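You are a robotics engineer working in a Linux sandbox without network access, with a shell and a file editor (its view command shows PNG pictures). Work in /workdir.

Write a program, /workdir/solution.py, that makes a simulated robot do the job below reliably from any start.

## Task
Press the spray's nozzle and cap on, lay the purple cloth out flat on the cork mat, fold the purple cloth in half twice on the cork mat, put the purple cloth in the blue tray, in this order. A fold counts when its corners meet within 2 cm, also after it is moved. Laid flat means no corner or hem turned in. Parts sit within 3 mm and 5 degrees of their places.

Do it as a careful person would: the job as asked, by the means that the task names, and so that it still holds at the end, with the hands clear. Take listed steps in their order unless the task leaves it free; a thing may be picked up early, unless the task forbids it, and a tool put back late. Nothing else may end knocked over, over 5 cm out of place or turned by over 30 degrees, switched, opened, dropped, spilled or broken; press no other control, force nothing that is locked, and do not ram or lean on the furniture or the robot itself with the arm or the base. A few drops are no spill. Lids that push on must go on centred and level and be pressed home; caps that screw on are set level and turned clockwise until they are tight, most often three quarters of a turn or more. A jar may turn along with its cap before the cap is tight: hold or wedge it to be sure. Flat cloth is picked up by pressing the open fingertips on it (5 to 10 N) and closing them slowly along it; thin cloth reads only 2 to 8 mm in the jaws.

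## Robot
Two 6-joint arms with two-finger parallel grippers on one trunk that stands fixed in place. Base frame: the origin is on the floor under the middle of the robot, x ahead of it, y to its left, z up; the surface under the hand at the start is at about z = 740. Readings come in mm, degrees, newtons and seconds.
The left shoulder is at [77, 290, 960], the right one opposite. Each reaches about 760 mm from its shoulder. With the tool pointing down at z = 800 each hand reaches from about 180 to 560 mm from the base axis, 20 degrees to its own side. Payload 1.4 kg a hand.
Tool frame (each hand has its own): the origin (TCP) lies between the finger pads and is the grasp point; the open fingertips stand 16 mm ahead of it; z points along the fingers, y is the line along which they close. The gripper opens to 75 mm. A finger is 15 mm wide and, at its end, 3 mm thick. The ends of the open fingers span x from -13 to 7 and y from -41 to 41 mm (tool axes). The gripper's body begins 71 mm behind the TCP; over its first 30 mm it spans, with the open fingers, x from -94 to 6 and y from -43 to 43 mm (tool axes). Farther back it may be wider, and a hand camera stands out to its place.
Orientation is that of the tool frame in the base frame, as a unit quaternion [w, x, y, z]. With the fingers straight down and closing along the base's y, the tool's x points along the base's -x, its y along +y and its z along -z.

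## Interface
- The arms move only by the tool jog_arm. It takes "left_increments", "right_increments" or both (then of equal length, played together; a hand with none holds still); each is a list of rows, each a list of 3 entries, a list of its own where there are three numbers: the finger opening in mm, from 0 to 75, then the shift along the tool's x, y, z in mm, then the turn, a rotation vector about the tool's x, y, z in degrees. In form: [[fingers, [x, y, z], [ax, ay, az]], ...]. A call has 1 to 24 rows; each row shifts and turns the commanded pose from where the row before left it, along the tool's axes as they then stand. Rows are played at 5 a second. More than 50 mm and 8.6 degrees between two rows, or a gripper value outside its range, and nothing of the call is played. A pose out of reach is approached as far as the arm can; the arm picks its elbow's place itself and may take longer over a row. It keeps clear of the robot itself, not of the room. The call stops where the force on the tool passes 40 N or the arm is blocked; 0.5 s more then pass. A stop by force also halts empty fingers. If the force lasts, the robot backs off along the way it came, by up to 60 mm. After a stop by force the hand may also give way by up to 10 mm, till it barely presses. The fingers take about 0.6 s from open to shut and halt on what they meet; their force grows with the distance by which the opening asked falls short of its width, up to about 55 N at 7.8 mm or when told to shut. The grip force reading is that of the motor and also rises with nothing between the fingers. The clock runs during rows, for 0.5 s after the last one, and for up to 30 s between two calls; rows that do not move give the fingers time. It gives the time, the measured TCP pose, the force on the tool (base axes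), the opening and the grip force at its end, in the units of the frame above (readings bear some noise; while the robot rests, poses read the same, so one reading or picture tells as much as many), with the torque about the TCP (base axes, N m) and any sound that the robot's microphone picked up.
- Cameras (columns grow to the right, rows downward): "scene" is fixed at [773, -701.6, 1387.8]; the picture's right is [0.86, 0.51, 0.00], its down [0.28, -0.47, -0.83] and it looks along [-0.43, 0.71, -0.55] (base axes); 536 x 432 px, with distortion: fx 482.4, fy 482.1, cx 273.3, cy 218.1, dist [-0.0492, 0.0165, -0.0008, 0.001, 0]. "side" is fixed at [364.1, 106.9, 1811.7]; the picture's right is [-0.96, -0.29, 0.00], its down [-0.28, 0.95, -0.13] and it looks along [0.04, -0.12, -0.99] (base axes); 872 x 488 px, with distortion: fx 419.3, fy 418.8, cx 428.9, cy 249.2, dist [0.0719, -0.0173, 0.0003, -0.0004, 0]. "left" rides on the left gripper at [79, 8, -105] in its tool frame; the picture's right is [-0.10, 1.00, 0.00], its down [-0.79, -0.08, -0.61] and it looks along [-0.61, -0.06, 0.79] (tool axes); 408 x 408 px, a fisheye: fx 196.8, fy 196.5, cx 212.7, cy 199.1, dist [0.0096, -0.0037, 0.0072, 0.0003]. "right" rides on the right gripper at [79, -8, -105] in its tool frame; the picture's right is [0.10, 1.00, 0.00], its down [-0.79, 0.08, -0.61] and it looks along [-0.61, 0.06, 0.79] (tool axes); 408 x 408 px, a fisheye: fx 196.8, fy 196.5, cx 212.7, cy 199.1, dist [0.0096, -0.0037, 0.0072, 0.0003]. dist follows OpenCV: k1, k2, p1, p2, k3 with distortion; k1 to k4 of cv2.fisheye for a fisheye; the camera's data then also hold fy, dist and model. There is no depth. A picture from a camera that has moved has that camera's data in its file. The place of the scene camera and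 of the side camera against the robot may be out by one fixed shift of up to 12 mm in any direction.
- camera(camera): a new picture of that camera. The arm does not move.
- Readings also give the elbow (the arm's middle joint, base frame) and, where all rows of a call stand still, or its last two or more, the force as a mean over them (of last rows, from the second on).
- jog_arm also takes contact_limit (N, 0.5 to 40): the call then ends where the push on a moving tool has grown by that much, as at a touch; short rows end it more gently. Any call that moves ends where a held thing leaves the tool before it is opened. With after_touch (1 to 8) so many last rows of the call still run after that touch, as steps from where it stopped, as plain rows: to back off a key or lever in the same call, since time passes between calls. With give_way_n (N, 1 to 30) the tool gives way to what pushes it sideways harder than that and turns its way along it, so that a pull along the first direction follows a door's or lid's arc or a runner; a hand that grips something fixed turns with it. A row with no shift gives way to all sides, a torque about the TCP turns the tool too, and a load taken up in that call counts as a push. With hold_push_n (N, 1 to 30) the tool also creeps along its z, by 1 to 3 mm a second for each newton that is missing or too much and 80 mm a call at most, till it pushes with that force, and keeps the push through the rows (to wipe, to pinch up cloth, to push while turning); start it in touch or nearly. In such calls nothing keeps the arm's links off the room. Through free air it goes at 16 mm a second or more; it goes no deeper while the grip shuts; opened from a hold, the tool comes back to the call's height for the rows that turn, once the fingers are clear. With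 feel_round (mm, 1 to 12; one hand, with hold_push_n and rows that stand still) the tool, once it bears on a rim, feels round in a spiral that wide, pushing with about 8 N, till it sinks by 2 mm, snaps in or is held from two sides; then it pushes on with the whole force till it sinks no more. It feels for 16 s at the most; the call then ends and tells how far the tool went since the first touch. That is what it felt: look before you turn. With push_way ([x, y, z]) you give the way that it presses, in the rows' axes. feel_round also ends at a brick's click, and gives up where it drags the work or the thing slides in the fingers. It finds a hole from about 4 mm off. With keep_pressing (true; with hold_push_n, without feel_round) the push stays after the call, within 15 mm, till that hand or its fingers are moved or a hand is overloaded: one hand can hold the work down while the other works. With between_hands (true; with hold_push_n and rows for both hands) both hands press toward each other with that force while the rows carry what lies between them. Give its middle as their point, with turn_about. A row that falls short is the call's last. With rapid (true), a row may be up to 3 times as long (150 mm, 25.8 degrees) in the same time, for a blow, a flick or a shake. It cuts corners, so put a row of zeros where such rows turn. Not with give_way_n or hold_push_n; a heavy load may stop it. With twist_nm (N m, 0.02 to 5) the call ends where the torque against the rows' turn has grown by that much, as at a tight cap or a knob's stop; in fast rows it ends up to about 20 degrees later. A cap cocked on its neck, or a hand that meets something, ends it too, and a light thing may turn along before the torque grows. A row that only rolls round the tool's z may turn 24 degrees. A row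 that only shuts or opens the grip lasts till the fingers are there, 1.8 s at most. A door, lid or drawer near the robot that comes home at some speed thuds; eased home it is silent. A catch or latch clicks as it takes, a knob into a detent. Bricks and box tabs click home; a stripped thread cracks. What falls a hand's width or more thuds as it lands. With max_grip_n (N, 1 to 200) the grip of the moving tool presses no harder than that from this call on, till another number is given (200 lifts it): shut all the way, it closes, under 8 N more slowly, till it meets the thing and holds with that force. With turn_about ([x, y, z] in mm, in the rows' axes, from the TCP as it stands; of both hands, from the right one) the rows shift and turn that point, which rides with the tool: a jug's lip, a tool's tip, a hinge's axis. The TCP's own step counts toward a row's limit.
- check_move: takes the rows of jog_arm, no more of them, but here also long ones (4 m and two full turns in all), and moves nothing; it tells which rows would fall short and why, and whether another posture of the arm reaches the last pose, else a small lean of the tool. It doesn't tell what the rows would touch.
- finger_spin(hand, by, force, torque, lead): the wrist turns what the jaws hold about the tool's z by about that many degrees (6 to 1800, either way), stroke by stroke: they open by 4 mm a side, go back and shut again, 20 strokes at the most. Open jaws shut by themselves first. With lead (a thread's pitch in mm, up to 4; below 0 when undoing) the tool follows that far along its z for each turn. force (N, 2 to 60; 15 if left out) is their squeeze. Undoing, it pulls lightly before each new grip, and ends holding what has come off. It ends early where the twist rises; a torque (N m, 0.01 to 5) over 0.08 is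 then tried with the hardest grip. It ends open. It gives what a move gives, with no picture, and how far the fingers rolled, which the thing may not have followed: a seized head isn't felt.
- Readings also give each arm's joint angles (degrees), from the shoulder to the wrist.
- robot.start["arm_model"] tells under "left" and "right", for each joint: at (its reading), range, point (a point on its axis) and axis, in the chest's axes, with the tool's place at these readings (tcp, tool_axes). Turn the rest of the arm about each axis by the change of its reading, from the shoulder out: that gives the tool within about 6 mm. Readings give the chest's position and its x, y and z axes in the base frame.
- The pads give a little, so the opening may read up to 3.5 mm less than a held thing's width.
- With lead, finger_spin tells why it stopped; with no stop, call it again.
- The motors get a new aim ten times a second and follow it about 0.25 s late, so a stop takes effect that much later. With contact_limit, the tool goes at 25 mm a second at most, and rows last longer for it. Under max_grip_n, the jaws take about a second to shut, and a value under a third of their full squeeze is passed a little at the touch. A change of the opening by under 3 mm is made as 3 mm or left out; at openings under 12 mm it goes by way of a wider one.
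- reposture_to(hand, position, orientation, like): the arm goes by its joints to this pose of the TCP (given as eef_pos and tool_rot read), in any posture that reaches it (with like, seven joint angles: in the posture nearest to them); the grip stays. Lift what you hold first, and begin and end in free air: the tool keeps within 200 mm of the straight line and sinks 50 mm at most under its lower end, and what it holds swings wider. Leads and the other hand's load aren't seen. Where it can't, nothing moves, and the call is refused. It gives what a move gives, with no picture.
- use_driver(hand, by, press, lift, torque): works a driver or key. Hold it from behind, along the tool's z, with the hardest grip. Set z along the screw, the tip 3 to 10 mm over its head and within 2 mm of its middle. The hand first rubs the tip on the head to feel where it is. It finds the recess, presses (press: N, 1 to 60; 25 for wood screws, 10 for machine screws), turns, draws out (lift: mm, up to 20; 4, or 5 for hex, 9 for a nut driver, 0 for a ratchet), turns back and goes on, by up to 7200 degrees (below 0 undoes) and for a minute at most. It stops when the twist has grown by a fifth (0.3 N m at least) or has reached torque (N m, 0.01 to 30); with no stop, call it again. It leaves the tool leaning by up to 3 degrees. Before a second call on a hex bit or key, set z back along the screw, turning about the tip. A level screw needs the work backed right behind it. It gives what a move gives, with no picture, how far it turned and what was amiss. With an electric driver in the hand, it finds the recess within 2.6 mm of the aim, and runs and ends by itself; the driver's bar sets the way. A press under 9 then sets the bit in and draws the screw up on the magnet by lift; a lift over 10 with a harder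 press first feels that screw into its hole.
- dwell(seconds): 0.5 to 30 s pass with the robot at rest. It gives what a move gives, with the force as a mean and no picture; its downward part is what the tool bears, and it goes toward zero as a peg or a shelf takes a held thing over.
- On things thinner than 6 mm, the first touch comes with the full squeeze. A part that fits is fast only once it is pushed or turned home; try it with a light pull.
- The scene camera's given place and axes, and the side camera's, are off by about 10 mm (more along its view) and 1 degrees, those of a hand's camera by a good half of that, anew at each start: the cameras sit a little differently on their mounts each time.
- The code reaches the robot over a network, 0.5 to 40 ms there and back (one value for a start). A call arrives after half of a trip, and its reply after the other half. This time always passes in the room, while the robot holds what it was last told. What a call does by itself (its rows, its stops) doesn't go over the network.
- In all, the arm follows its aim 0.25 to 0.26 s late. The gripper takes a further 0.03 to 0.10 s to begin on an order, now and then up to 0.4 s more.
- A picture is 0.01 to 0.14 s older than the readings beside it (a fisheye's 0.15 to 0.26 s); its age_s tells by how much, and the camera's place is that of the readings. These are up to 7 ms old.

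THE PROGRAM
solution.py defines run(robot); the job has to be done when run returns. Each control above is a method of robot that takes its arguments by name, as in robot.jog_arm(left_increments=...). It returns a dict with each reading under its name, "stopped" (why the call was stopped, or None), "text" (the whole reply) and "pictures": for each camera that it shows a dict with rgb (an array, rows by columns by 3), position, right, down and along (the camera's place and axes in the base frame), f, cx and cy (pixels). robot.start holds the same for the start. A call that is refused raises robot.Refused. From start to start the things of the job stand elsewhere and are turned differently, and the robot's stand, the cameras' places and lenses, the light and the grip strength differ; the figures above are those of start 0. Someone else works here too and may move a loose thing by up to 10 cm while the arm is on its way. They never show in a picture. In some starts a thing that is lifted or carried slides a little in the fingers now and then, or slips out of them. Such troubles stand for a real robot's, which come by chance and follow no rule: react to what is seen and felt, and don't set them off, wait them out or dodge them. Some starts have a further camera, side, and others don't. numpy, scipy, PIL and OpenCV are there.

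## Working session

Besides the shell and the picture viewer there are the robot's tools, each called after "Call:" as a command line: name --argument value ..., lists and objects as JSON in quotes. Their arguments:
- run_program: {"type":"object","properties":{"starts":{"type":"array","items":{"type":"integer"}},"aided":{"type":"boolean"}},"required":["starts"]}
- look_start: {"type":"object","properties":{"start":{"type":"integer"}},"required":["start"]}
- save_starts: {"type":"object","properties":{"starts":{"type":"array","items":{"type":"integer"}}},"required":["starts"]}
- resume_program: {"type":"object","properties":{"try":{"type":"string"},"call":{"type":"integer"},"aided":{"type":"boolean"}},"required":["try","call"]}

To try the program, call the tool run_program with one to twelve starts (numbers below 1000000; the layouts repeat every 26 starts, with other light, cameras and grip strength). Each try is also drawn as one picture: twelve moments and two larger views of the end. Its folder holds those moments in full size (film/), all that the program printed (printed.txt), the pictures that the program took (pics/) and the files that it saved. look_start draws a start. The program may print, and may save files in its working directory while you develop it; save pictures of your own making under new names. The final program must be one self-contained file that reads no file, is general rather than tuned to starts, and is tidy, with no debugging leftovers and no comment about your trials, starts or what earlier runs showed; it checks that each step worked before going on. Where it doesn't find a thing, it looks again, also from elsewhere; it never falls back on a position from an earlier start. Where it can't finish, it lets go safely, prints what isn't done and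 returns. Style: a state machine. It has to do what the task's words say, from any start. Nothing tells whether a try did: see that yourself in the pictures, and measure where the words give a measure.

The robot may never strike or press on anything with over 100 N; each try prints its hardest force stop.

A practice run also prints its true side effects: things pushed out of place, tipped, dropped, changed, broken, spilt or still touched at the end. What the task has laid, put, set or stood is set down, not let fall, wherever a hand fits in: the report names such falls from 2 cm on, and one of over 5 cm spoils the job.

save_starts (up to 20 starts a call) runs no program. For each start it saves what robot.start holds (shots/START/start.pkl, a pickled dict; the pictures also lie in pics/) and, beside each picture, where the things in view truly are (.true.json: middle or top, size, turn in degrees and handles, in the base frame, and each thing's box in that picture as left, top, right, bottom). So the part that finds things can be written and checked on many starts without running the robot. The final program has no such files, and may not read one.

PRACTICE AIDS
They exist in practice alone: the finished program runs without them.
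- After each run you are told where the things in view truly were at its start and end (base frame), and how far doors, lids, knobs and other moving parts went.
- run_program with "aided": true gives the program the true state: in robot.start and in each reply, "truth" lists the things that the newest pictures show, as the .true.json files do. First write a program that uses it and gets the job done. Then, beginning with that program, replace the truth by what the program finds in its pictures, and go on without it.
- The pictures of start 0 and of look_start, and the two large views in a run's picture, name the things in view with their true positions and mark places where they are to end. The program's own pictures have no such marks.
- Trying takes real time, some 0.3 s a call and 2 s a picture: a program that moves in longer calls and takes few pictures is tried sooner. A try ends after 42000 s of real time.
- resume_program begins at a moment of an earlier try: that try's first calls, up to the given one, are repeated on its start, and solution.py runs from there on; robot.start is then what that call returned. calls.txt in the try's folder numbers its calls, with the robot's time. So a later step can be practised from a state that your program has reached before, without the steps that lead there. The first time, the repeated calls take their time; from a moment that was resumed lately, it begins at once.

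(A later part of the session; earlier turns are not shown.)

View /workdir/view/a.png

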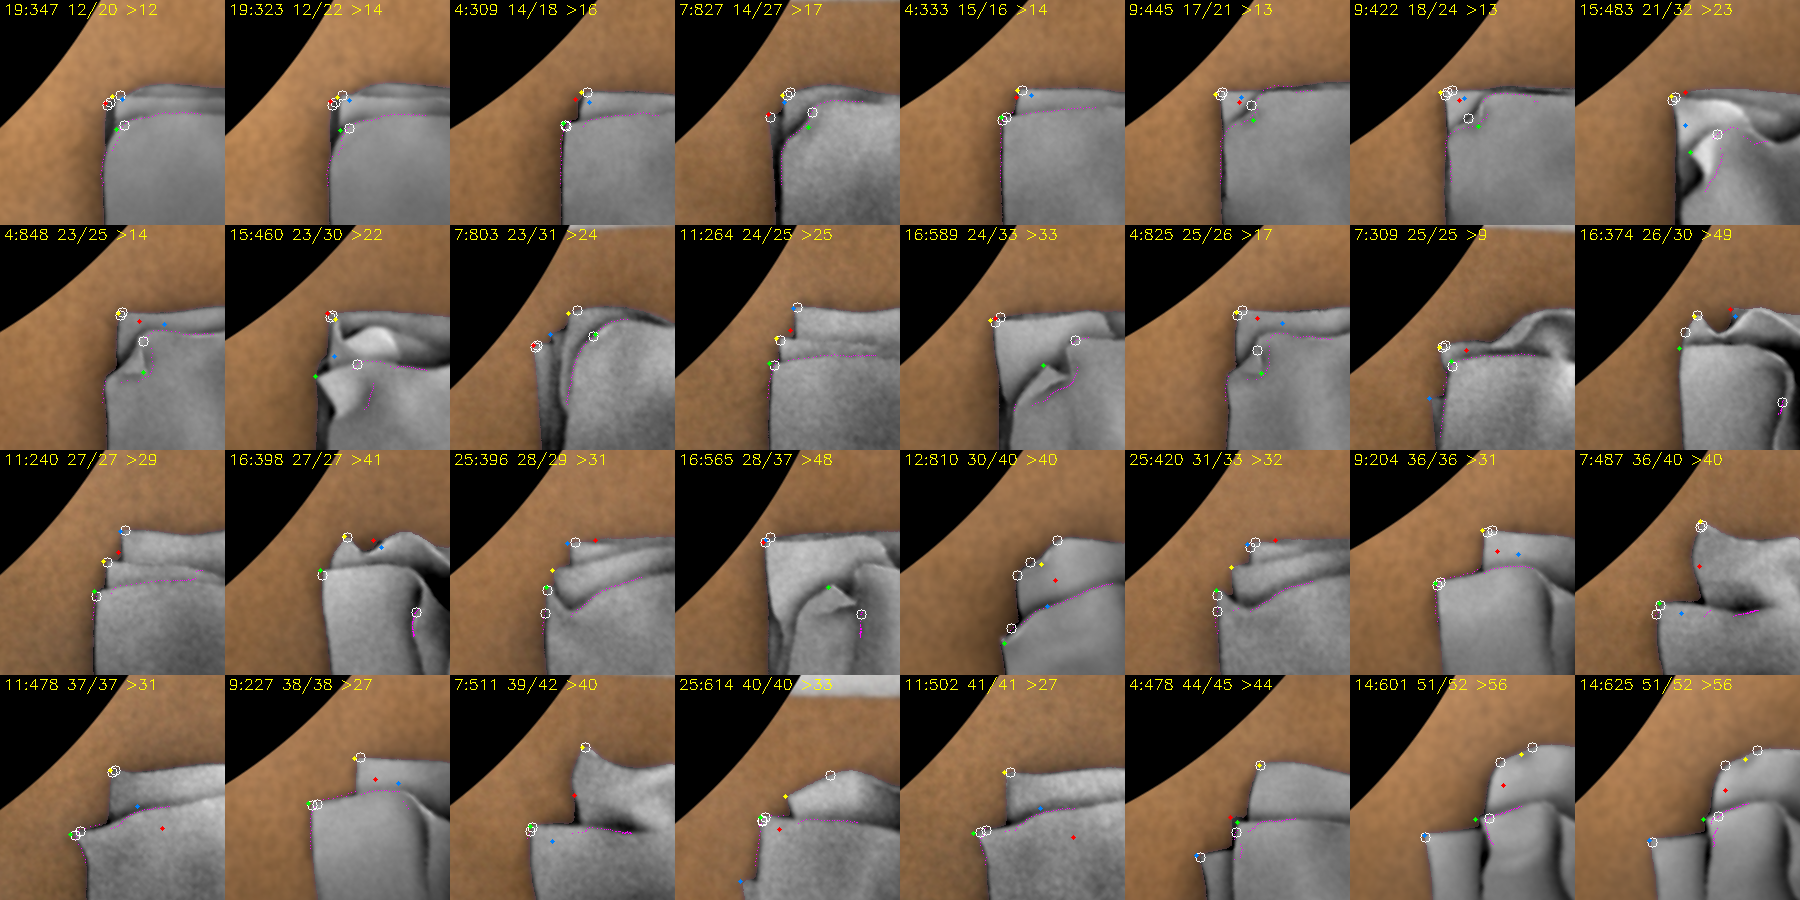

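```bash
cd /workdir; wc -l src/*.py; cat tools/dev.sh; cat src/job.py; cat src/main.py
```

```text
   191 src/arm.py
    42 src/arm0.py
   188 src/arm_ctx20.py
   223 src/calib.py
   328 src/cloth.py
   289 src/cloth_ctx15.py
   325 src/cloth_ctx20.py
   130 src/clothsee.py
   100 src/dev.py
    14 src/dev0.py
    87 src/exp_base.py
   136 src/exp_classic.py
    66 src/exp_corner.py
    27 src/exp_damage.py
    43 src/exp_diag.py
    31 src/exp_diag2.py
    87 src/exp_diag3.py
    11 src/exp_edge.py
    42 src/exp_fold.py
   104 src/exp_fold2.py
   138 src/exp_fold3.py
    31 src/exp_fold4.py
    42 src/exp_job.py
    57 src/exp_lift2.py
     7 src/exp_low.py
    25 src/exp_mirror.py
    47 src/exp_mount.py
   124 src/exp_old2.py
    27 src/exp_prim.py
    43 src/exp_rake.py
    26 src/exp_rel.py
    38 src/exp_scoop.py
     7 src/exp_spray.py
    35 src/exp_sq.py
    65 src/exp_tow.py
    16 src/exp_two.py
    21 src/exp_watch.py
   282 src/fold.py
   176 src/fold_crease.py
   228 src/fold_ctx10.py
   305 src/fold_ctx15.py
   301 src/fold_ctx16.py
   286 src/fold_ctx18.py
   297 src/fold_ctx19.py
   281 src/fold_ctx20.py
   309 src/fold_ctx21.py
   294 src/fold_ctx22.py
   176 src/fold_old.py
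   208 src/fold_slay.py
   242 src/fold_twohand.py
   326 src/job.py
   301 src/job_crease.py
   302 src/job_ctx10.py
   320 src/job_ctx15.py
   327 src/job_ctx16.py
   324 src/job_ctx18.py
   326 src/job_ctx19.py
   327 src/job_ctx20.py
   328 src/job_ctx21.py
   327 src/job_ctx22.py
   302 src/job_old.py
   302 src/job_slay.py
   138 src/kin.py
    26 src/main.py
   183 src/parts.py
    49 src/pile.py
   184 src/plan.py
   162 src/plan_ctx20.py
   142 src/slay.py
   262 src/spray.py
   262 src/spray_ctx20.py
    70 src/view.py
 11888 total
#!/bin/bash
# usage: dev.sh "python settings"   (dev build of the state machine)
cd /workdir; (cat src/kin.py src/view.py src/calib.py src/arm.py src/plan.py src/parts.py src/spray.py src/clothsee.py src/cloth.py src/fold.py src/job.py src/main.py src/dev.py src/exp_base.py src/exp_job.py src/exp_fold3.py src/exp_fold4.py $EXTRA; echo "STOP=();CHECK=()"; echo "$1") > solution.py; python3 -m py_compile solution.py


# ---------------------------------------------------------------- the job

class Job:
    """The state machine. Each state does one step, checks it and returns the next state."""

    # Places over the mat's middle (x, y outward, z) and postures (yaw, tilt, lean) from which a hand sees the mat.
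    SIGHTS = [(-80, 250, 250, -20, 0, 0), (-20, 150, 200, -60, 15, 0), (40, 130, 185, 20, 25, 10), (-60, 110, 130, -90, -15, 10),
              (-60, 120, 230, 40, -10, -15), (60, 200, 220, -30, 35, 0), (-110, 170, 185, -30, 10, -20)]
    # Places (x, y from the mat's middle) and postures (yaw, tilt) from which the right hand sees the spray's parts.
    LOOKOUTS = [(-150, -230, -15, 0), (-40, -330, 35, 20), (0, -150, -45, 20), (60, -200, -10, 35), (-100, -100, 0, 10),
                (-100, -380, 60, -5), (-140, -140, -70, -15)]

    def __init__(self, robot):
        self.rig = Rig(robot)
        self.left, self.right = self.rig.arms
        self.loose = [Nozzle, Cap]
        self.bottle = self.part = self.seen = self.hold = self.goal = None
        self.held_last, self.areas = [], []
        self.visits, self.recheck = {}, self.locate_tray

    def count(self, name, most):
        """Count one more go at something, and give up if there have been too many."""
        self.visits[name] = self.visits.get(name, 0) + 1
        if self.visits[name] > most:
            raise GiveUp(f"{name} did not work in {most} goes")
        return self.visits[name]

    def calibrate(self):
        """Find the mat, and fit both arms' models and the fixed cameras to it."""
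        rig = self.rig
        self.count("finding the mat", 3)
        rig.mat = Mat.find([View(rig.picture(name)) for name in rig.fixed])
        if rig.mat is None:
            raise Failed("the mat is not to be seen")
        middle = vec(np.clip(rig.mat.centre[0], 420.0, 470.0), *rig.mat.centre[1:])
        glide(rig, {arm: home(arm) for arm in rig.arms}, {arm: [OPEN] for arm in rig.arms})
        for arm in rig.arms:
            side = arm.kin.sign
            for x, y, z, yaw, tilt, lean in self.SIGHTS:
                pose = middle + vec(x, side * y, z), tool_axes(side * yaw, tilt, side * lean)
                if arm.margin(*pose) > 2.0:
                    glide(rig, {arm: pose})
                    arm.look()
            glide(rig, {arm: home(arm)})
            if len(arm.model.poses) < 4:
                raise Failed(f"the {arm.side} hand's camera does not show the mat")
        return self.find_parts

    def find_parts(self):
        """Look over the bench for the bottle and the loose parts."""
        rig, arm, kind = self.rig, self.right, self.loose[0]
        go = self.count(f"putting the {kind.name} on", 9)
        views = [rig.look("scene")]
        views = views if rig.fixed["scene"] is not None else []
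        wanted = [each for each in (Cap, Bottle, Nozzle) if each in self.loose + [Bottle] and not isinstance(arm.held, each)]
        rig.posts = {}
        for x, y, yaw, tilt in self.LOOKOUTS:
            pose = vec(max(min(rig.mat.centre[0], 500.0) + x, 290.0), rig.mat.centre[1] + y, 985.0), tool_axes(yaw, tilt)
            if strain(arm, *pose) < 1000.0:
                glide(rig, {arm: pose}, None if arm.held else {arm: [OPEN]})
                views.append(arm.look())
            if len(views) > 3:
                found = {}
                for each in wanted:
                    found[each] = each.find(views, rig.mat, [part for part in found.values() if part])
                if all(found.values()):
                    break
        st('found', 'bottle', 'nozzle', 'cap')
        rig.posts = {part.name: part.post for part in found.values() if part}
        if found[Bottle] is None:
            raise Failed("the bottle is not to be seen standing on the bench")
        self.bottle, self.part = found[Bottle], found.get(kind)
        self.bottle.orient(views)
        return self.push_part if arm.held else self.inspect_part if self.part else self.check_part

    def inspect_part(self):
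        """See from close by how the part rests."""
        arm, part, views = self.right, self.part, []
        out = outward(arm, part.centre)
        for turn in (-35.0, 35.0, None, 90.0, -90.0):
            turn = wrap(2.0 * (heading(self.part.axis) - out)) / 2.0 if turn is None else turn
            views.append(peek(arm, part.centre, out + turn))
            if len(views) > 1:
                self.part = type(part).rested(views, self.rig.mat, part.centre, (3.5, 1.5, 0.5, 0.2))
                log('   inspect', self.part.centre, self.part.axis, [round(self.part.agreement(view), 2) for view in views])
                st('seen', part.name)
                if max(self.part.agreement(view) for view in views[-2:]) < 0.6:
                    raise Failed(f"the {part.name} is not where it was seen")
                if self.part.orient(views):
                    self.rig.posts[part.name] = self.part.post
                    return self.take_part if self.part.axis[2] < -0.7 else self.turn_part
        raise Failed(f"the {part.name}'s open end is not to be seen")

    def turn_part(self):
        self.count(f"standing the {self.part.name} up", 8)
        self.part = turn_over(self.right, self.part)
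        return self.inspect_part

    def take_part(self):
        """Pick the standing part up with a tilt of the hand that also suits the push."""
        arm, part = self.right, self.part
        picks = grasp_poses(arm, part, FINE)[1] + 0.1 * np.abs(wrap(FINE_YAWS - outward(arm, part.centre)))
        puts = pressing_costs(arm, self.bottle, part.seat + part.hold, FINE)
        costs = picks + puts.reshape(-1, 72).min(1).repeat(72) + np.abs(FINE_TILTS - 10.0)
        log('   take', yt(FINE[costs.argmin()]), costs.min(), picks[costs.argmin()])
        awkward = costs.min() > puts.min() + 100.0 or FINE_TILTS[costs.argmin()] > max(FINE_TILTS[puts.argmin()], 10.0) + 6.0
        if awkward and norm(part.centre - free_spot(self.rig, part)) > 80.0:
            self.count(f"fetching the {part.name}", 4)
            grasp(arm, part, FINE[(picks + np.abs(FINE_TILTS - 10.0)).argmin()])
            self.part = type(part)(put_aside(arm) + UP * part.height)
            return self.inspect_part
        grasp(arm, part, FINE[costs.argmin()])
        return self.push_part

    def push_part(self):
        if not push_on(self.right, self.bottle):
            put_aside(self.right)
            raise Failed("the part did not go on the bottle")
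        let_go(self.right)
        return self.check_part

    def check_part(self):
        """Measure how high the part sits on the bottle."""
        arm, bottle, kind = self.right, self.bottle, self.loose[0]
        views = [peek(arm, bottle.foot + UP * 80.0, outward(arm, bottle.centre) + turn) for turn in (55.0, -55.0)]
        bottle.fit(views, (3.0, 1.0, 0.3, 0.1))
        self.rig.posts["bottle"] = bottle.post
        seat = bottle.foot + UP * (kind.seat + kind.length / 2)
        part = kind(seat + UP * 8.0, -UP).fit(views, (3.5, 1.0, 0.3, 0.1), [UP])
        proud = part.centre[2] - seat[2]
        log('RESULT', kind.name, part.centre - seat, [round(each.agreement(view), 2) for view in views for each in (part, bottle)])
        st('end', kind.name, 'bottle')
        if max(part.agreement(view) for view in views) < 0.45:
            raise Failed(f"the {kind.name} is not on the bottle")
        if proud > 1.8 and self.count(f"pressing the {kind.name} home", 99) <= 3:
            press_home(arm, bottle, kind)
            return self.check_part
        if proud > 3.0:
            raise GiveUp(f"the {kind.name} sits {proud:.0f} mm too high")
        self.loose.pop(0)
        return self.find_parts if self.loose else self.locate_tray

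    def locate_tray(self):
        self.count("finding the tray", 4)
        self.rig.tray = find_tray(self.rig)
        return self.look_at_cloth

    def shun_bottle(self, margin):
        place, radius, top = self.bottle.post
        self.rig.posts = {"bottle": (place, radius + margin, top + margin / 2.0 - Cap.length),
                          "cap": (place, Cap.radius + margin, top + margin / 2.0)}

    def on_mat(self, points):
        return (np.abs(self.rig.mat.local(points)) < MAT_HALF + 6.0).all()

    def near_holds(self, quad):
        return {arm: Hold.on(quad, along(0.0), along(-90.0 * arm.kin.sign), PAR['depth1']) for arm in self.rig.arms}

    def look_at_cloth(self):
        """Tell from the cloth's outline whether it lies flat on the mat, or else how to open it further."""
        self.count("laying the cloth flat", 70)
        self.recheck = self.look_at_cloth
        self.shun_bottle(22.0)
        seen = self.seen = survey(self.rig)
        quad = Quad(seen)
        show(seen, quad, 'look')
        leeway = min(sum(area > 0.9 for area in self.areas), 3)
        straight = quad.sides.min() > SIDE - 20.0 - leeway and max(quad.gaps.max(), quad.wobble) < 13.5 + leeway / 2.0
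        if straight and seen.area > 0.928 - 0.003 * leeway and self.on_mat(quad.corners) and rake_postures(self.near_holds(quad))[2] < 1000.0:
            self.held_last, self.areas = [], []
            return self.fold_first
        self.areas.append(seen.area)
        stuck = len(self.areas) > 4 and max(self.areas[-4:]) < min(max(self.areas[:-4]) + 0.03, 0.88)
        away = np.abs(self.rig.mat.local(seen.centre)).max() > 170.0
        return self.fetch_cloth if stuck or away else self.spread_cloth

    def fetch_cloth(self):
        """Bring the cloth to the mat with one hand, which also shakes its folds out."""
        self.held_last, self.areas = [], []
        fetch(self.rig, self.seen, sorted(self.seen.corners, key=lambda corner: norm(corner.point - self.rig.mat.centre) + corner.angle))
        return self.look_at_cloth

    def spread_cloth(self):
        """Spread the cloth from two corners. While it stays doubled, pinch farther in, which takes the upper layer alone."""
        doubled = len(self.areas) > 1 and self.areas[-1] < min(self.areas[-2] + 0.05, 0.72)
        draw('spread')
        if doubled:
            return self.spread_from(self.seen.corners, 46.0, 44.0)
        return self.spread_from(self.seen.corners, *((20.0, 36.0) if self.seen.area > 0.66 else (26.0, 44.0)), self.seen.area > PAR['rakefrom'])

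    def spread_from(self, corners, depth, opening, by_edges=False):
        rig = self.rig
        grips = choose_grips(rig, self.seen, corners, self.held_last, depth, by_edges)
        if grips is None:
            return self.fetch_cloth
        unlike, tips, postures, holds = grips
        mark(tips, unlike, holds)
        self.held_last = list(tips.values())
        if holds:
            self.held_last = spread_by_edges(rig, self.seen, holds)
        else:
            self.held_last = spread_by_pinches(rig, self.seen, tips, postures, opening)
        return self.look_at_cloth

    def fold_first(self):
        """Fold the near edge onto the far one, and leave the strip at the near side of the mat."""
        rig, quad = self.rig, Quad(self.seen)
        self.count("folding the cloth", 14)
        before(); draw('fold1')
        self.shun_bottle(8.0)
        holds = self.near_holds(quad)
        take(rig, self.seen, holds)
        goals = {arm: Hold.on(quad, along(180.0), hold.side, hold.depth) for arm, hold in holds.items()}
        fold_away(rig, holds, goals, max(quad.corners[:, 0].max() - strip_edge(rig), 0.0))
        log('   GOALS', [np.r_[g.corner[:2], g.way[:2], g.side[:2]].round(2).tolist() for g in goals.values()])
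        return self.check_first

    def check_first(self):
        """Where one half juts out beyond the other, the outline is wider or longer than half the cloth."""
        self.recheck = self.check_first
        self.seen = survey(self.rig)
        quad = Quad(self.seen)
        show(self.seen, quad, 'fold1')
        short, long = np.sort(quad.sides).reshape(2, 2)
        if not (self.on_mat(quad.corners) and 110.0 < short[0] and short[1] < PAR["short"] and SIDE - 40.0 < long[0] and long[1] < SIDE + PAR['long']):
            return self.start_over("the first fold's corners do not meet", self.open_strip)
        return self.take_end

    def open_strip(self):
        """Spread the once folded cloth from the corners of its upper half."""
        return self.spread_from([corner for corner in self.seen.corners if corner.point[0] > self.seen.centre[0]], 36.0, 44.0)

    def open_square(self):
        """Shake the twice folded cloth out from the loose corner of its top layer."""
        loose = along(-45.0 if self.on_mat(self.seen.centre) else -110.0)
        fetch(self.rig, self.seen, sorted(self.seen.corners, key=lambda corner: -corner.point @ loose), 42.0)
        return self.look_at_cloth

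    def take_end(self):
        """Take the strip's left end by its loose corners."""
        self.count("taking the folded cloth's end", 24)
        draw('fold2')
        self.hold, self.goal = (Hold.on(Quad(self.seen), along(way), along(180.0), depth, PAR['inset2']) for way, depth in ((-90.0, PAR['depth2']), (90.0, 22.0)))
        self.goal.sight(self.seen.views)
        take_pair(self.rig, self.seen, self.hold)
        return self.fold_second

    def fold_second(self):
        """Fold the strip's left end onto its right one."""
        fold_across(self.rig, self.hold, self.goal)
        log('   GOAL2', [np.r_[g.corner[:2], g.way[:2], g.side[:2]].round(2).tolist() for g in (self.hold, self.goal)])
        return self.check_second

    def neat(self, quad):
        """Whether an outline is that of four layers with their corners together."""
        return 128.0 < quad.sides.min() and quad.sides.max() < PAR['quarter']

    def check_second(self):
        self.recheck = self.check_second
        self.seen = survey(self.rig)
        quad = Quad(self.seen)
        show(self.seen, quad, 'fold2')
        if not (self.on_mat(quad.corners) and self.neat(quad)):
            return self.start_over("the second fold's corners do not meet", self.open_square)
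        return self.stow_cloth

    def stow_cloth(self):
        rig = self.rig
        self.count("putting the cloth in the tray", 10)
        rig.tray = find_tray(rig)
        draw('stow')
        way = take_apex(rig, self.seen, self.left)
        self.recheck = self.look_at_cloth
        tow(rig, self.left, way)
        return self.check_tray

    def check_tray(self):
        """See that the cloth lies inside the tray and is still folded."""
        rig = self.rig
        self.recheck = self.check_tray
        views = list(over_tray(rig, [(30.0, 230.0, 25.0), (20.0, 370.0, -10.0)]))
        seen = outline_in(views, self.seen.plan, Tray.FLOOR + 3.0)
        if seen is None:
            return self.start_over("the cloth is not in the tray", self.look_at_cloth)
        self.seen = seen
        quad = Quad(seen)
        show(seen, quad, 'tray')
        if np.abs(rig.tray.local(seen.points)).max() > Tray.HALF + 4.0 or not self.neat(quad):
            return self.start_over("the cloth does not lie folded in the tray", self.open_square)
        return self.finish

    def start_over(self, reason, state):
        print(f"{reason}: laying it out again")
        self.held_last, self.areas, self.recheck = [], [], self.look_at_cloth
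        return state

    def finish(self):
        glide(self.rig, {arm: home(arm) for arm in self.rig.arms})
        print("The nozzle and the cap are on, and the cloth lies in the tray, folded twice.")

    def recover(self):
        """Get the hands clear after a step that did not work, and start again from what is to be seen."""
        rig = self.rig
        if rig.mat is None:
            return self.calibrate
        if not self.loose:
            self.put_cloth_down()
        for arm in rig.arms:
            if arm.held is None and arm.width < 30.0:
                arm.fingers(arm.width + 20.0, 3)
            if arm.point[2] < 940.0:
                arm.move(at_height(arm.point, min(arm.point[2] + 100.0, 950.0)), arm.axes, step=15.0)
        return self.find_parts if self.loose else self.recheck

    def put_cloth_down(self):
        """Lay down a cloth that is still held."""
        arms = holding(self.rig)
        if len(arms) == 2:
            self.rig.play({arm: path(arm.aimed, tip_pose(at_height(tip_of(arm.aimed), MAT_Z + 25.0), arm.aimed[1]), 20.0) for arm in arms})
            release(self.rig, arms)
        elif arms:
            other = self.left if arms[0] is self.right else self.right
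            glide(self.rig, {other: home(other)}, {other: [OPEN]})
            drape(self.rig, arms[0])

    def stand_down(self, reason):
        """Let go of everything safely and tell what is left undone."""
        try:
            if self.right.held is not None:
                put_aside(self.right)
            self.recover()
        except (Failed, self.rig.robot.Refused) as trouble:
            print(f"The hands could not be got clear: {trouble}")
        undone = [f"the {kind.name} is not on" for kind in self.loose] + ["the cloth does not lie folded twice in the tray"]
        print(f"Not done: {', '.join(undone)} ({reason}).")


def run(robot):
    job = Job(robot)
    state = job.calibrate
    try:
        while state is not None:
            try:
                state = state()
            except (Failed, robot.Refused) as trouble:
                print(f"{state.__name__}: {trouble}")
                job.count("recovering", 60)
                state = job.recover
    except GiveUp as reason:
        job.stand_down(reason)
```

```bash
cd /workdir; cat src/fold.py
```

```text
# ---------------------------------------------------------------- folding and stowing
# For a fold, corners are taken by their edges, led over an arc and laid on the other corners.

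class Hold:
    """A corner of the cloth, from which one edge runs along a way and the other to a side.

    To take it, one finger pins the cloth at a depth and an inset while the other rakes the edge that lies across the way toward it.
    The hand's yaw is chosen so that it can afterwards come back by a turn."""

    OUTSIDE = 10.0

    def __init__(self, corner, way, side, depth, inset=14.0, turn=0.0):
        self.corner, self.way, self.side = corner, way, side
        self.depth, self.inset, self.turn = depth, inset, turn

    @classmethod
    def on(cls, quad, way, side, *place):
        """The hold at that corner of a quadrangle whose edges run nearest to a way and a side."""
        axis = np.abs(unit(quad.ways) @ way).argmax() % 2
        line = unit(quad.ways[axis] - quad.ways[axis + 2])
        way = line * np.sign(line @ way)
        side = np.cross(UP, way) * np.sign(np.cross(UP, way) @ side)
        return cls(quad.corners[(quad.corners @ (way + side)).argmin()], way, side, *place)

    @property
    def pin(self):
        return self.corner + self.way * self.depth + self.side * self.inset

    def grid(self, onward, aside, z=MAT_Z + 2.0):
        """Points at distances from the corner; rows run along the way."""
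        return at_height(self.corner, z) + onward[:, None, None] * self.way + aside[None, :, None] * self.side

    def sight(self, views, sideways=True, reach=70.0):
        """Put the corner where views show it, within reach of where it was taken to be."""
        steps = np.arange(-reach, reach + 20.0)
        grid = self.grid(steps, steps)
        cloth, ground = (np.max([view.sample(kind(view.image), grid) for view in views], axis=0) for kind in (purple, bare))
        patches = blobs(ndimage.binary_opening((cloth > 0.5) & (ground < 0.5), iterations=2), 400)
        if not patches:
            raise Failed("the cloth's corner is not to be seen")
        cells = np.argwhere(patches[0])
        tip, edges = cells[cells.sum(1).argmin()], []
        for axis in (0, 1):
            lines = np.arange(tip[1 - axis] + 6, min(tip[1 - axis] + 30, len(steps)))
            edges.append(np.median(patches[0].argmax(axis)[lines]) if len(lines) else tip[axis])
        onward, aside = (tip + edges) / 2.0 + steps[0] - 0.5
        self.corner = self.corner + onward * self.way + aside * self.side * sideways
        tag(views[-1], 'corner'); log('   corner', ints([onward, aside]), at_corner(self))


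def rake_postures(holds):
    """Postures with level jaws that close along the holds' ways."""
    tilts = np.arange(-35.0, 56.0, 2.5)
    options = {arm: np.vstack([tool_axes(np.full_like(tilts, heading(hold.way) + turn), tilts) for turn in (-90.0, 90.0)])
               for arm, hold in holds.items()}
    yaws = {arm: heading(-options[arm][..., 0]) for arm in holds}
    spots = {arm: hold.pin - hold.way * hold.depth * 0.7 for arm, hold in holds.items()}
    costs = {arm: np.tile((tilts - 12.0) ** 2 / 40.0, 2) + 0.2 * np.abs(wrap(yaws[arm] - outward(arm, hold.pin)))
             + 1000.0 * (np.abs(wrap(yaws[arm] - hold.turn + arm.kin.sign * 25.0)) > 105.0)
             + 1000.0 * (arm.rig.tray.beside(spots[arm]) < 28.0) for arm, hold in holds.items()}
    return spots, *best_postures(spots, options, costs, (0.0, 60.0))


def slide(rig, holds, postures, openings, push, clear, dip=0.0, lead=0.0):
    """Press the fingertips down from a clear height, one on each pin, and slide the other, a dip lower, through openings.

    The hand leads against the finger's friction, and presses less where the jaws are nearly shut."""
    def pose(arm, opening, height, ahead=0.0, share=1.0):
        way = holds[arm].way
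        axes = from_rotvec(np.cross(way, UP) * np.degrees(share * dip / max(opening, 16.0))) @ postures[arm]
        return tip_pose(holds[arm].pin + way * (ahead - opening / 2.0) + UP * (height - dip / 2.0), axes)

    def command(arm, goal, force):
        give = arm.kin.deflection(arm.q, arm.LINK_GIVE + arm.MOTOR_GIVE) * -force
        (point, axes), (aim, aim_axes) = hovers[arm], arm.aimed
        return goal[0] + aim - point + give[:3], from_rotvec(give[3:]) @ aim_axes @ axes.T @ goal[1]

    hovers = {arm: pose(arm, openings[0], clear) for arm in holds}
    rig.play({arm: path(arm.aimed, hovers[arm], 15.0) + [None] for arm in holds}, dict.fromkeys(holds, openings[:1]))
    for _ in range(2):
        settle(rig, hovers)
    rows = [(openings[0], height, 0.0, 1.0, 0.0) for height in np.arange(clear - 7.0, 3.0, -7.0)]
    rows += [(openings[0], 2.0, 0.0, 1.0, push * share) for share in (0.0, 0.5, 1.0, 1.0, 1.0)]
    for k, opening in enumerate(openings[1:]):
        share = np.interp(opening, (4.0, 16.0), (0.25, 1.0))
        rows.append((opening, 2.0, lead * min(k + 1, 3) * share, share, push * share))
    rows += rows[-1:] * 3
    poses, done = {arm: [command(arm, pose(arm, *row[:4]), row[4]) for row in rows] for arm in holds}, 0
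    while done < len(rows):
        done += slip_row(rig.play({arm: poses[arm][done:] for arm in holds}, dict.fromkeys(holds, [row[0] for row in rows[done:]]),
                                  exact=True, max_grip_n=200.0)) or len(rows)
    log('   rake', [(arm.side[0], h.depth, yt(postures[arm]), ints(rot(2, -heading(h.way)) @ (tip_of(arm.pose) - h.pin)), arm.width, round(arm.force[2])) for arm, h in holds.items()])


def take(rig, seen, holds, layers=1):
    """Look at corners from close by, take them and lift them a little. A hand that gets nothing tries again, farther in."""
    empty = holds
    for views in (seen.views, [], []):
        spots, postures, cost = rake_postures(empty)
        if cost > 1000.0:
            raise Failed("the cloth's corners are out of reach")
        for arm, view in hover(rig, seen, spots, postures).items():
            holds[arm].sight(views + [view], bool(views), 28.0 if views else 45.0)
        openings = np.linspace(max(hold.depth for hold in empty.values()) + Hold.OUTSIDE, SHUT, 10)
        slide(rig, empty, postures, openings, PAR['pushes'][layers - 1], 14.0, (1.3, PAR['dip2'])[layers - 1], PAR['leads'][layers - 1])
        rig.play({arm: path(arm.pose, (arm.point + UP * 14.0 + hold.way * PAR['slack'][layers - 1], arm.axes)) for arm, hold in empty.items()})
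        held('taken', holds)
        empty = {arm: hold for arm, hold in holds.items() if arm not in holding(rig)}
        if not empty:
            return
        for arm, hold in empty.items():
            arm.fingers(30.0, 3)
            hold.depth += 4.0
    raise Failed("the fingers did not get the cloth")


def let_fall(rig, ways, opening, heights, sweep=0.0):
    """Open the jaws forward along ways, level them, and sweep on, so that the rear finger lays the held edges over.

    The heights, over the mat, are that of the sweep and the least for the front finger."""
    plans = {}
    for arm, way in ways.items():
        start, first = tip_of(arm.aimed), arm.aimed[1]
        front = first[:, 1] * np.sign(first[:, 1] @ way)
        lean = -np.degrees(np.arcsin(front[2]))
        rows = [(width, 0.0, 0.0) for width in np.linspace(SHUT, opening, 5)[1:]] + [(opening, share, 0.0) for share in (0.25, 0.5, 0.75, 1.0)]
        rows += [(opening, 1.0, onward) for onward in np.linspace(0.0, sweep, 7)[1:]] * (sweep > 0.0)
        plans[arm] = []
        for width, share, onward in rows:
            turn = leaning(np.eye(3), way, -share * np.clip(lean, 0.0, 33.0))
            reach = turn @ front * width
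            rear = max(start[2] + share * (MAT_Z + heights[0] - start[2]) * (sweep > 0.0), MAT_Z + heights[1] - reach[2])
            plans[arm].append(tip_pose(at_height(start, rear) + way * onward + reach / 2.0, turn @ first))
    rig.play(plans, dict.fromkeys(ways, [row[0] for row in rows]))
    rise(rig, list(ways), UP * 50.0)


def put_back(rig, arm, hold):
    """Lay a corner down where it was taken."""
    rig.play({arm: path(arm.aimed, tip_pose(hold.pin + UP * 10.0, arm.aimed[1]), 12.0)})
    let_fall(rig, {arm: -hold.way}, 24.0, (0.0, 0.0))
    lying('put', {arm: hold})


def take_pair(rig, seen, hold):
    """Take two corners that lie on each other with the right hand. The left hand's camera shows if the lower one stays behind."""
    arm = rig.right
    for _ in range(3):
        take(rig, seen, {arm: hold}, 2)
        rise(rig, [arm], UP * 30.0 + hold.way * PAR['slack'][2])
        glide(rig, {rig.left: (hold.corner + vec(-60.0, 200.0, 190.0), tool_axes(-50.0, 15.0))})
        view, spots = rig.left.glimpse(), hold.grid(np.arange(14.0, 36.0), np.arange(6.0, 26.0))
        cloth, ground = (np.mean(view.sample(kind(view.image), spots) > 0.5) for kind in (purple, bare))
        lying('far', {arm: Hold.on(Quad(seen), -hold.way, hold.side, 0.)}, False); tag(view, 'under'); log('   under', round(float(cloth), 2), round(float(ground), 2)); held('lifted', {arm: hold})
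        if arm in holding(rig) and arm.width > PAR['two'] and ground >= cloth:
            return
        put_back(rig, arm, hold)
        hold.depth += PAR['more2']
    raise Failed("the fingers did not get both layers")


def leaning(axes, way, degrees):
    """A posture leaned so that the hand's body leads along a way."""
    return from_rotvec(np.cross(UP, way) * degrees) @ axes


def lay_on(rig, goals, tips, opening, heights, sweep):
    """Bring the fingertips exactly to points before the goals, and let the held corners fall on these."""
    settle(rig, {arm: tip_pose(tip, arm.aimed[1]) for arm, tip in tips.items()})
    lying('down', goals, False)
    let_fall(rig, {arm: -goal.way for arm, goal in goals.items()}, opening, heights, sweep)
    lying('laid', goals, False)


def fold_away(rig, holds, goals, pull):
    """Draw the cloth nearer by its held near corners, and lay these on the far ones."""
    def go(starts, ends, stages, step=16.0):
        """Stages are shares of the ways from starts to ends, heights and leans."""
        carry(rig, {arm: [starts[arm] + (ends[arm] - starts[arm]) * share + UP * height for share, height, _ in stages] for arm in holds},
              {arm: [leaning(postures[arm], -back, lean) for *_, lean in stages] for arm in holds}, step)

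    def ends():
        return {arm: goal.pin + goal.way * PAR['back1'] - goal.side * PAR['out1'][arm is rig.right] for arm, goal in goals.items()}

    postures = {arm: tool_axes(heading(-arm.axes[:, 0]), 12.0) for arm in holds}
    first = {arm: at_height(tip_of(arm.pose), MAT_Z) for arm in holds}
    back = -sum(hold.way for hold in holds.values()) / 2.0
    level = np.clip(min(point[0] for point in first.values()) - 235.0, 0.0, pull)
    starts, top = {arm: point + back * level for arm, point in first.items()}, max(22.0, np.sqrt((pull - level) * 330.0))
    go(first, starts, [(0.03, 22.0, 0.0), (0.35, 22.0, 0.0), (0.7, 22.0, 0.0), (1.0, 22.0, 0.0), (1.0, top, 0.0)], 14.0)
    for goal in goals.values():
        goal.corner = goal.corner + back * max(pull - 15.0, 0.0)
    held('pulled', holds); lying('far', goals, False)
    go(starts, ends(), [(share, max(height, top * (share < 0.45)), 0.0) for share, height in PAR['arc1'][0]])
    for arm, goal in goals.items():
        goal.sight([arm.glimpse()])
    go(starts, ends(), PAR['down1'], 10.0)
    lay_on(rig, goals, {arm: end + UP * PAR['down1'][-1][1] for arm, end in ends().items()}, *PAR['fall1'])


def fold_across(rig, hold, goal):
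    """Lay the held end of the once folded cloth on its other end.

    The hand swings low and wide about the loose end of the new crease, so that the rest of the flap rolls over after it.
    A stage is the hand's bearing from there, its height, its distance against that at the start, and its turn, lean and added tilt."""
    arm = rig.right
    start, end = at_height(tip_of(arm.pose), MAT_Z), goal.pin + goal.way * PAR['back2'] - goal.side * PAR['out2']
    first, middle = np.degrees(np.arcsin(-arm.axes[2, 0])), (start + end) / 2.0
    leans = np.arange(PAR['lean2'], -11.0, -5.0)
    last = np.array([leaning(tool_axes(heading(hold.way) + 90.0, first - 15.0), hold.way, lean) for lean in leans])
    most = leans[(strain(arm, *tip_pose(end + UP * PAR['arc2'][-1][1], last)) + np.arange(len(leans)) * 10.0).argmin()]
    log('   lean', most)
    points, postures = [], []
    for bearing, height, share, turn, lean, tilt in PAR['arc2']:
        level = np.sqrt(share ** 2 - (max(height - 14.0, 0.0) / norm(start - middle)) ** 2)
        points.append(middle + rot(2, bearing) @ (start - middle) * level + UP * height)
        postures.append(rot(2, turn) @ leaning(tool_axes(heading(hold.way) + 90.0, first + tilt), hold.way, min(lean, most)))
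    carry(rig, {arm: points}, {arm: postures}, 13.0)
    both('arc', arm, hold, goal, postures[-1])
    lay_on(rig, {arm: goal}, {arm: points[-1]}, *PAR['fall2'])


def over_tray(rig, sights):
    """Views by the left hand's camera from places (x, y from the mat's middle) and yaws, one after the other."""
    for x, y, yaw in sights:
        pose = vec(min(rig.mat.centre[0], 500.0) + x, rig.mat.centre[1] + y, 1000.0), tool_axes(yaw, 35.0)
        glide(rig, {rig.left: pose, rig.right: home(rig.right)}, {rig.left: [OPEN]})
        yield rig.left.look()


def find_tray(rig):
    """Place the tray by the left hand's camera and the fixed ones, from as many places as it takes."""
    views = [view for view in map(rig.look, rig.fixed) if view.placed]
    for view in over_tray(rig, [(0.0, 260.0, 15.0), (-60.0, 300.0, 0.0), (20.0, 150.0, 40.0)]):
        views.append(view)
        tray = Tray.find([view], rig.mat) or Tray.find(views, rig.mat)
        if tray is not None:
            return tray
    raise Failed("the tray is not to be seen")


def take_apex(rig, seen, arm):
    """Take the twice folded cloth by the corner where its creases meet. Returns the way that this corner points."""
    corner, inside, outside = Hold.on(Quad(seen), along(0.0), along(-90.0), 0.0), 24.0, 16.0
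    way = -unit(corner.way + corner.side)
    apex = seen.points[(seen.points @ way).argmax()]
    _, postures, cost = rake_postures({arm: Hold(apex, -way, corner.side, inside, 0.0, 70.0)})
    if cost > 1000.0:
        raise Failed("the folded cloth is out of reach")
    tips = {arm: apex - way * (inside - outside) / 2.0}
    hover(rig, seen, tips, postures)
    lower(rig, tips, postures, inside + outside, 26.0, 2)
    stack('before', arm)
    stroke(rig, {arm: -way * ((inside + outside) / 2.0 + PAR['lead3'])}, (inside + outside, SHUT), 8.0)
    check_grip(rig, [arm], inside + outside)
    stack('rake', arm)
    return way


def tow(rig, arm, way):
    """Draw the folded cloth by its apex over the tray's corner, and lay it down inside.

    It trails in line with its diagonal, so that no layer is pulled askew. The hand turns with it."""
    start, stages = tip_of(arm.aimed), []
    for x, y, z in PAR['track']:
        stages.append(at_height(rig.tray.centre, MAT_Z) + rig.tray.axes @ vec(min(x, 746.0 - rig.tray.centre[0]), y, z))
    track = np.array(waypoints([start, start + along(heading(way) - 50.0) * 40.0 + UP * 22.0] + stages, 5.0))
    turns = [heading(way)]
    for step in np.diff(track, axis=0):
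        turns.append(turns[-1] + np.degrees(np.cross(along(turns[-1]), step)[2] / 125.0))
    yaws = np.maximum(np.array(turns) - 90.0, np.interp(rig.tray.local(track)[:, 1], *PAR['yaws']))
    tilts = np.clip((norm((track - arm.kin.base)[:, :2]) - 470.0) / 4.2, 12.0, 52.0)
    wishes = np.array([tool_axes(yaw, tilt) @ rot(2, yaw + 90.0 - turn) for yaw, tilt, turn in zip(yaws, tilts, turns)])
    picks = np.arange(len(track))[::-8][::-1]
    log('   turns', ints(np.array(turns)[picks]), ints(yaws[picks]))
    for part in np.split(picks, np.searchsorted(rig.tray.local(track[picks])[:, 1], PAR['parts'])):
        carry(rig, {arm: track[part]}, {arm: wishes[part]}, 14.0)
        stack('tow', arm, wishes[part[-1]])
    let_fall(rig, {arm: along(90.0)}, *PAR['fall3'])
    stack('free', arm)
```

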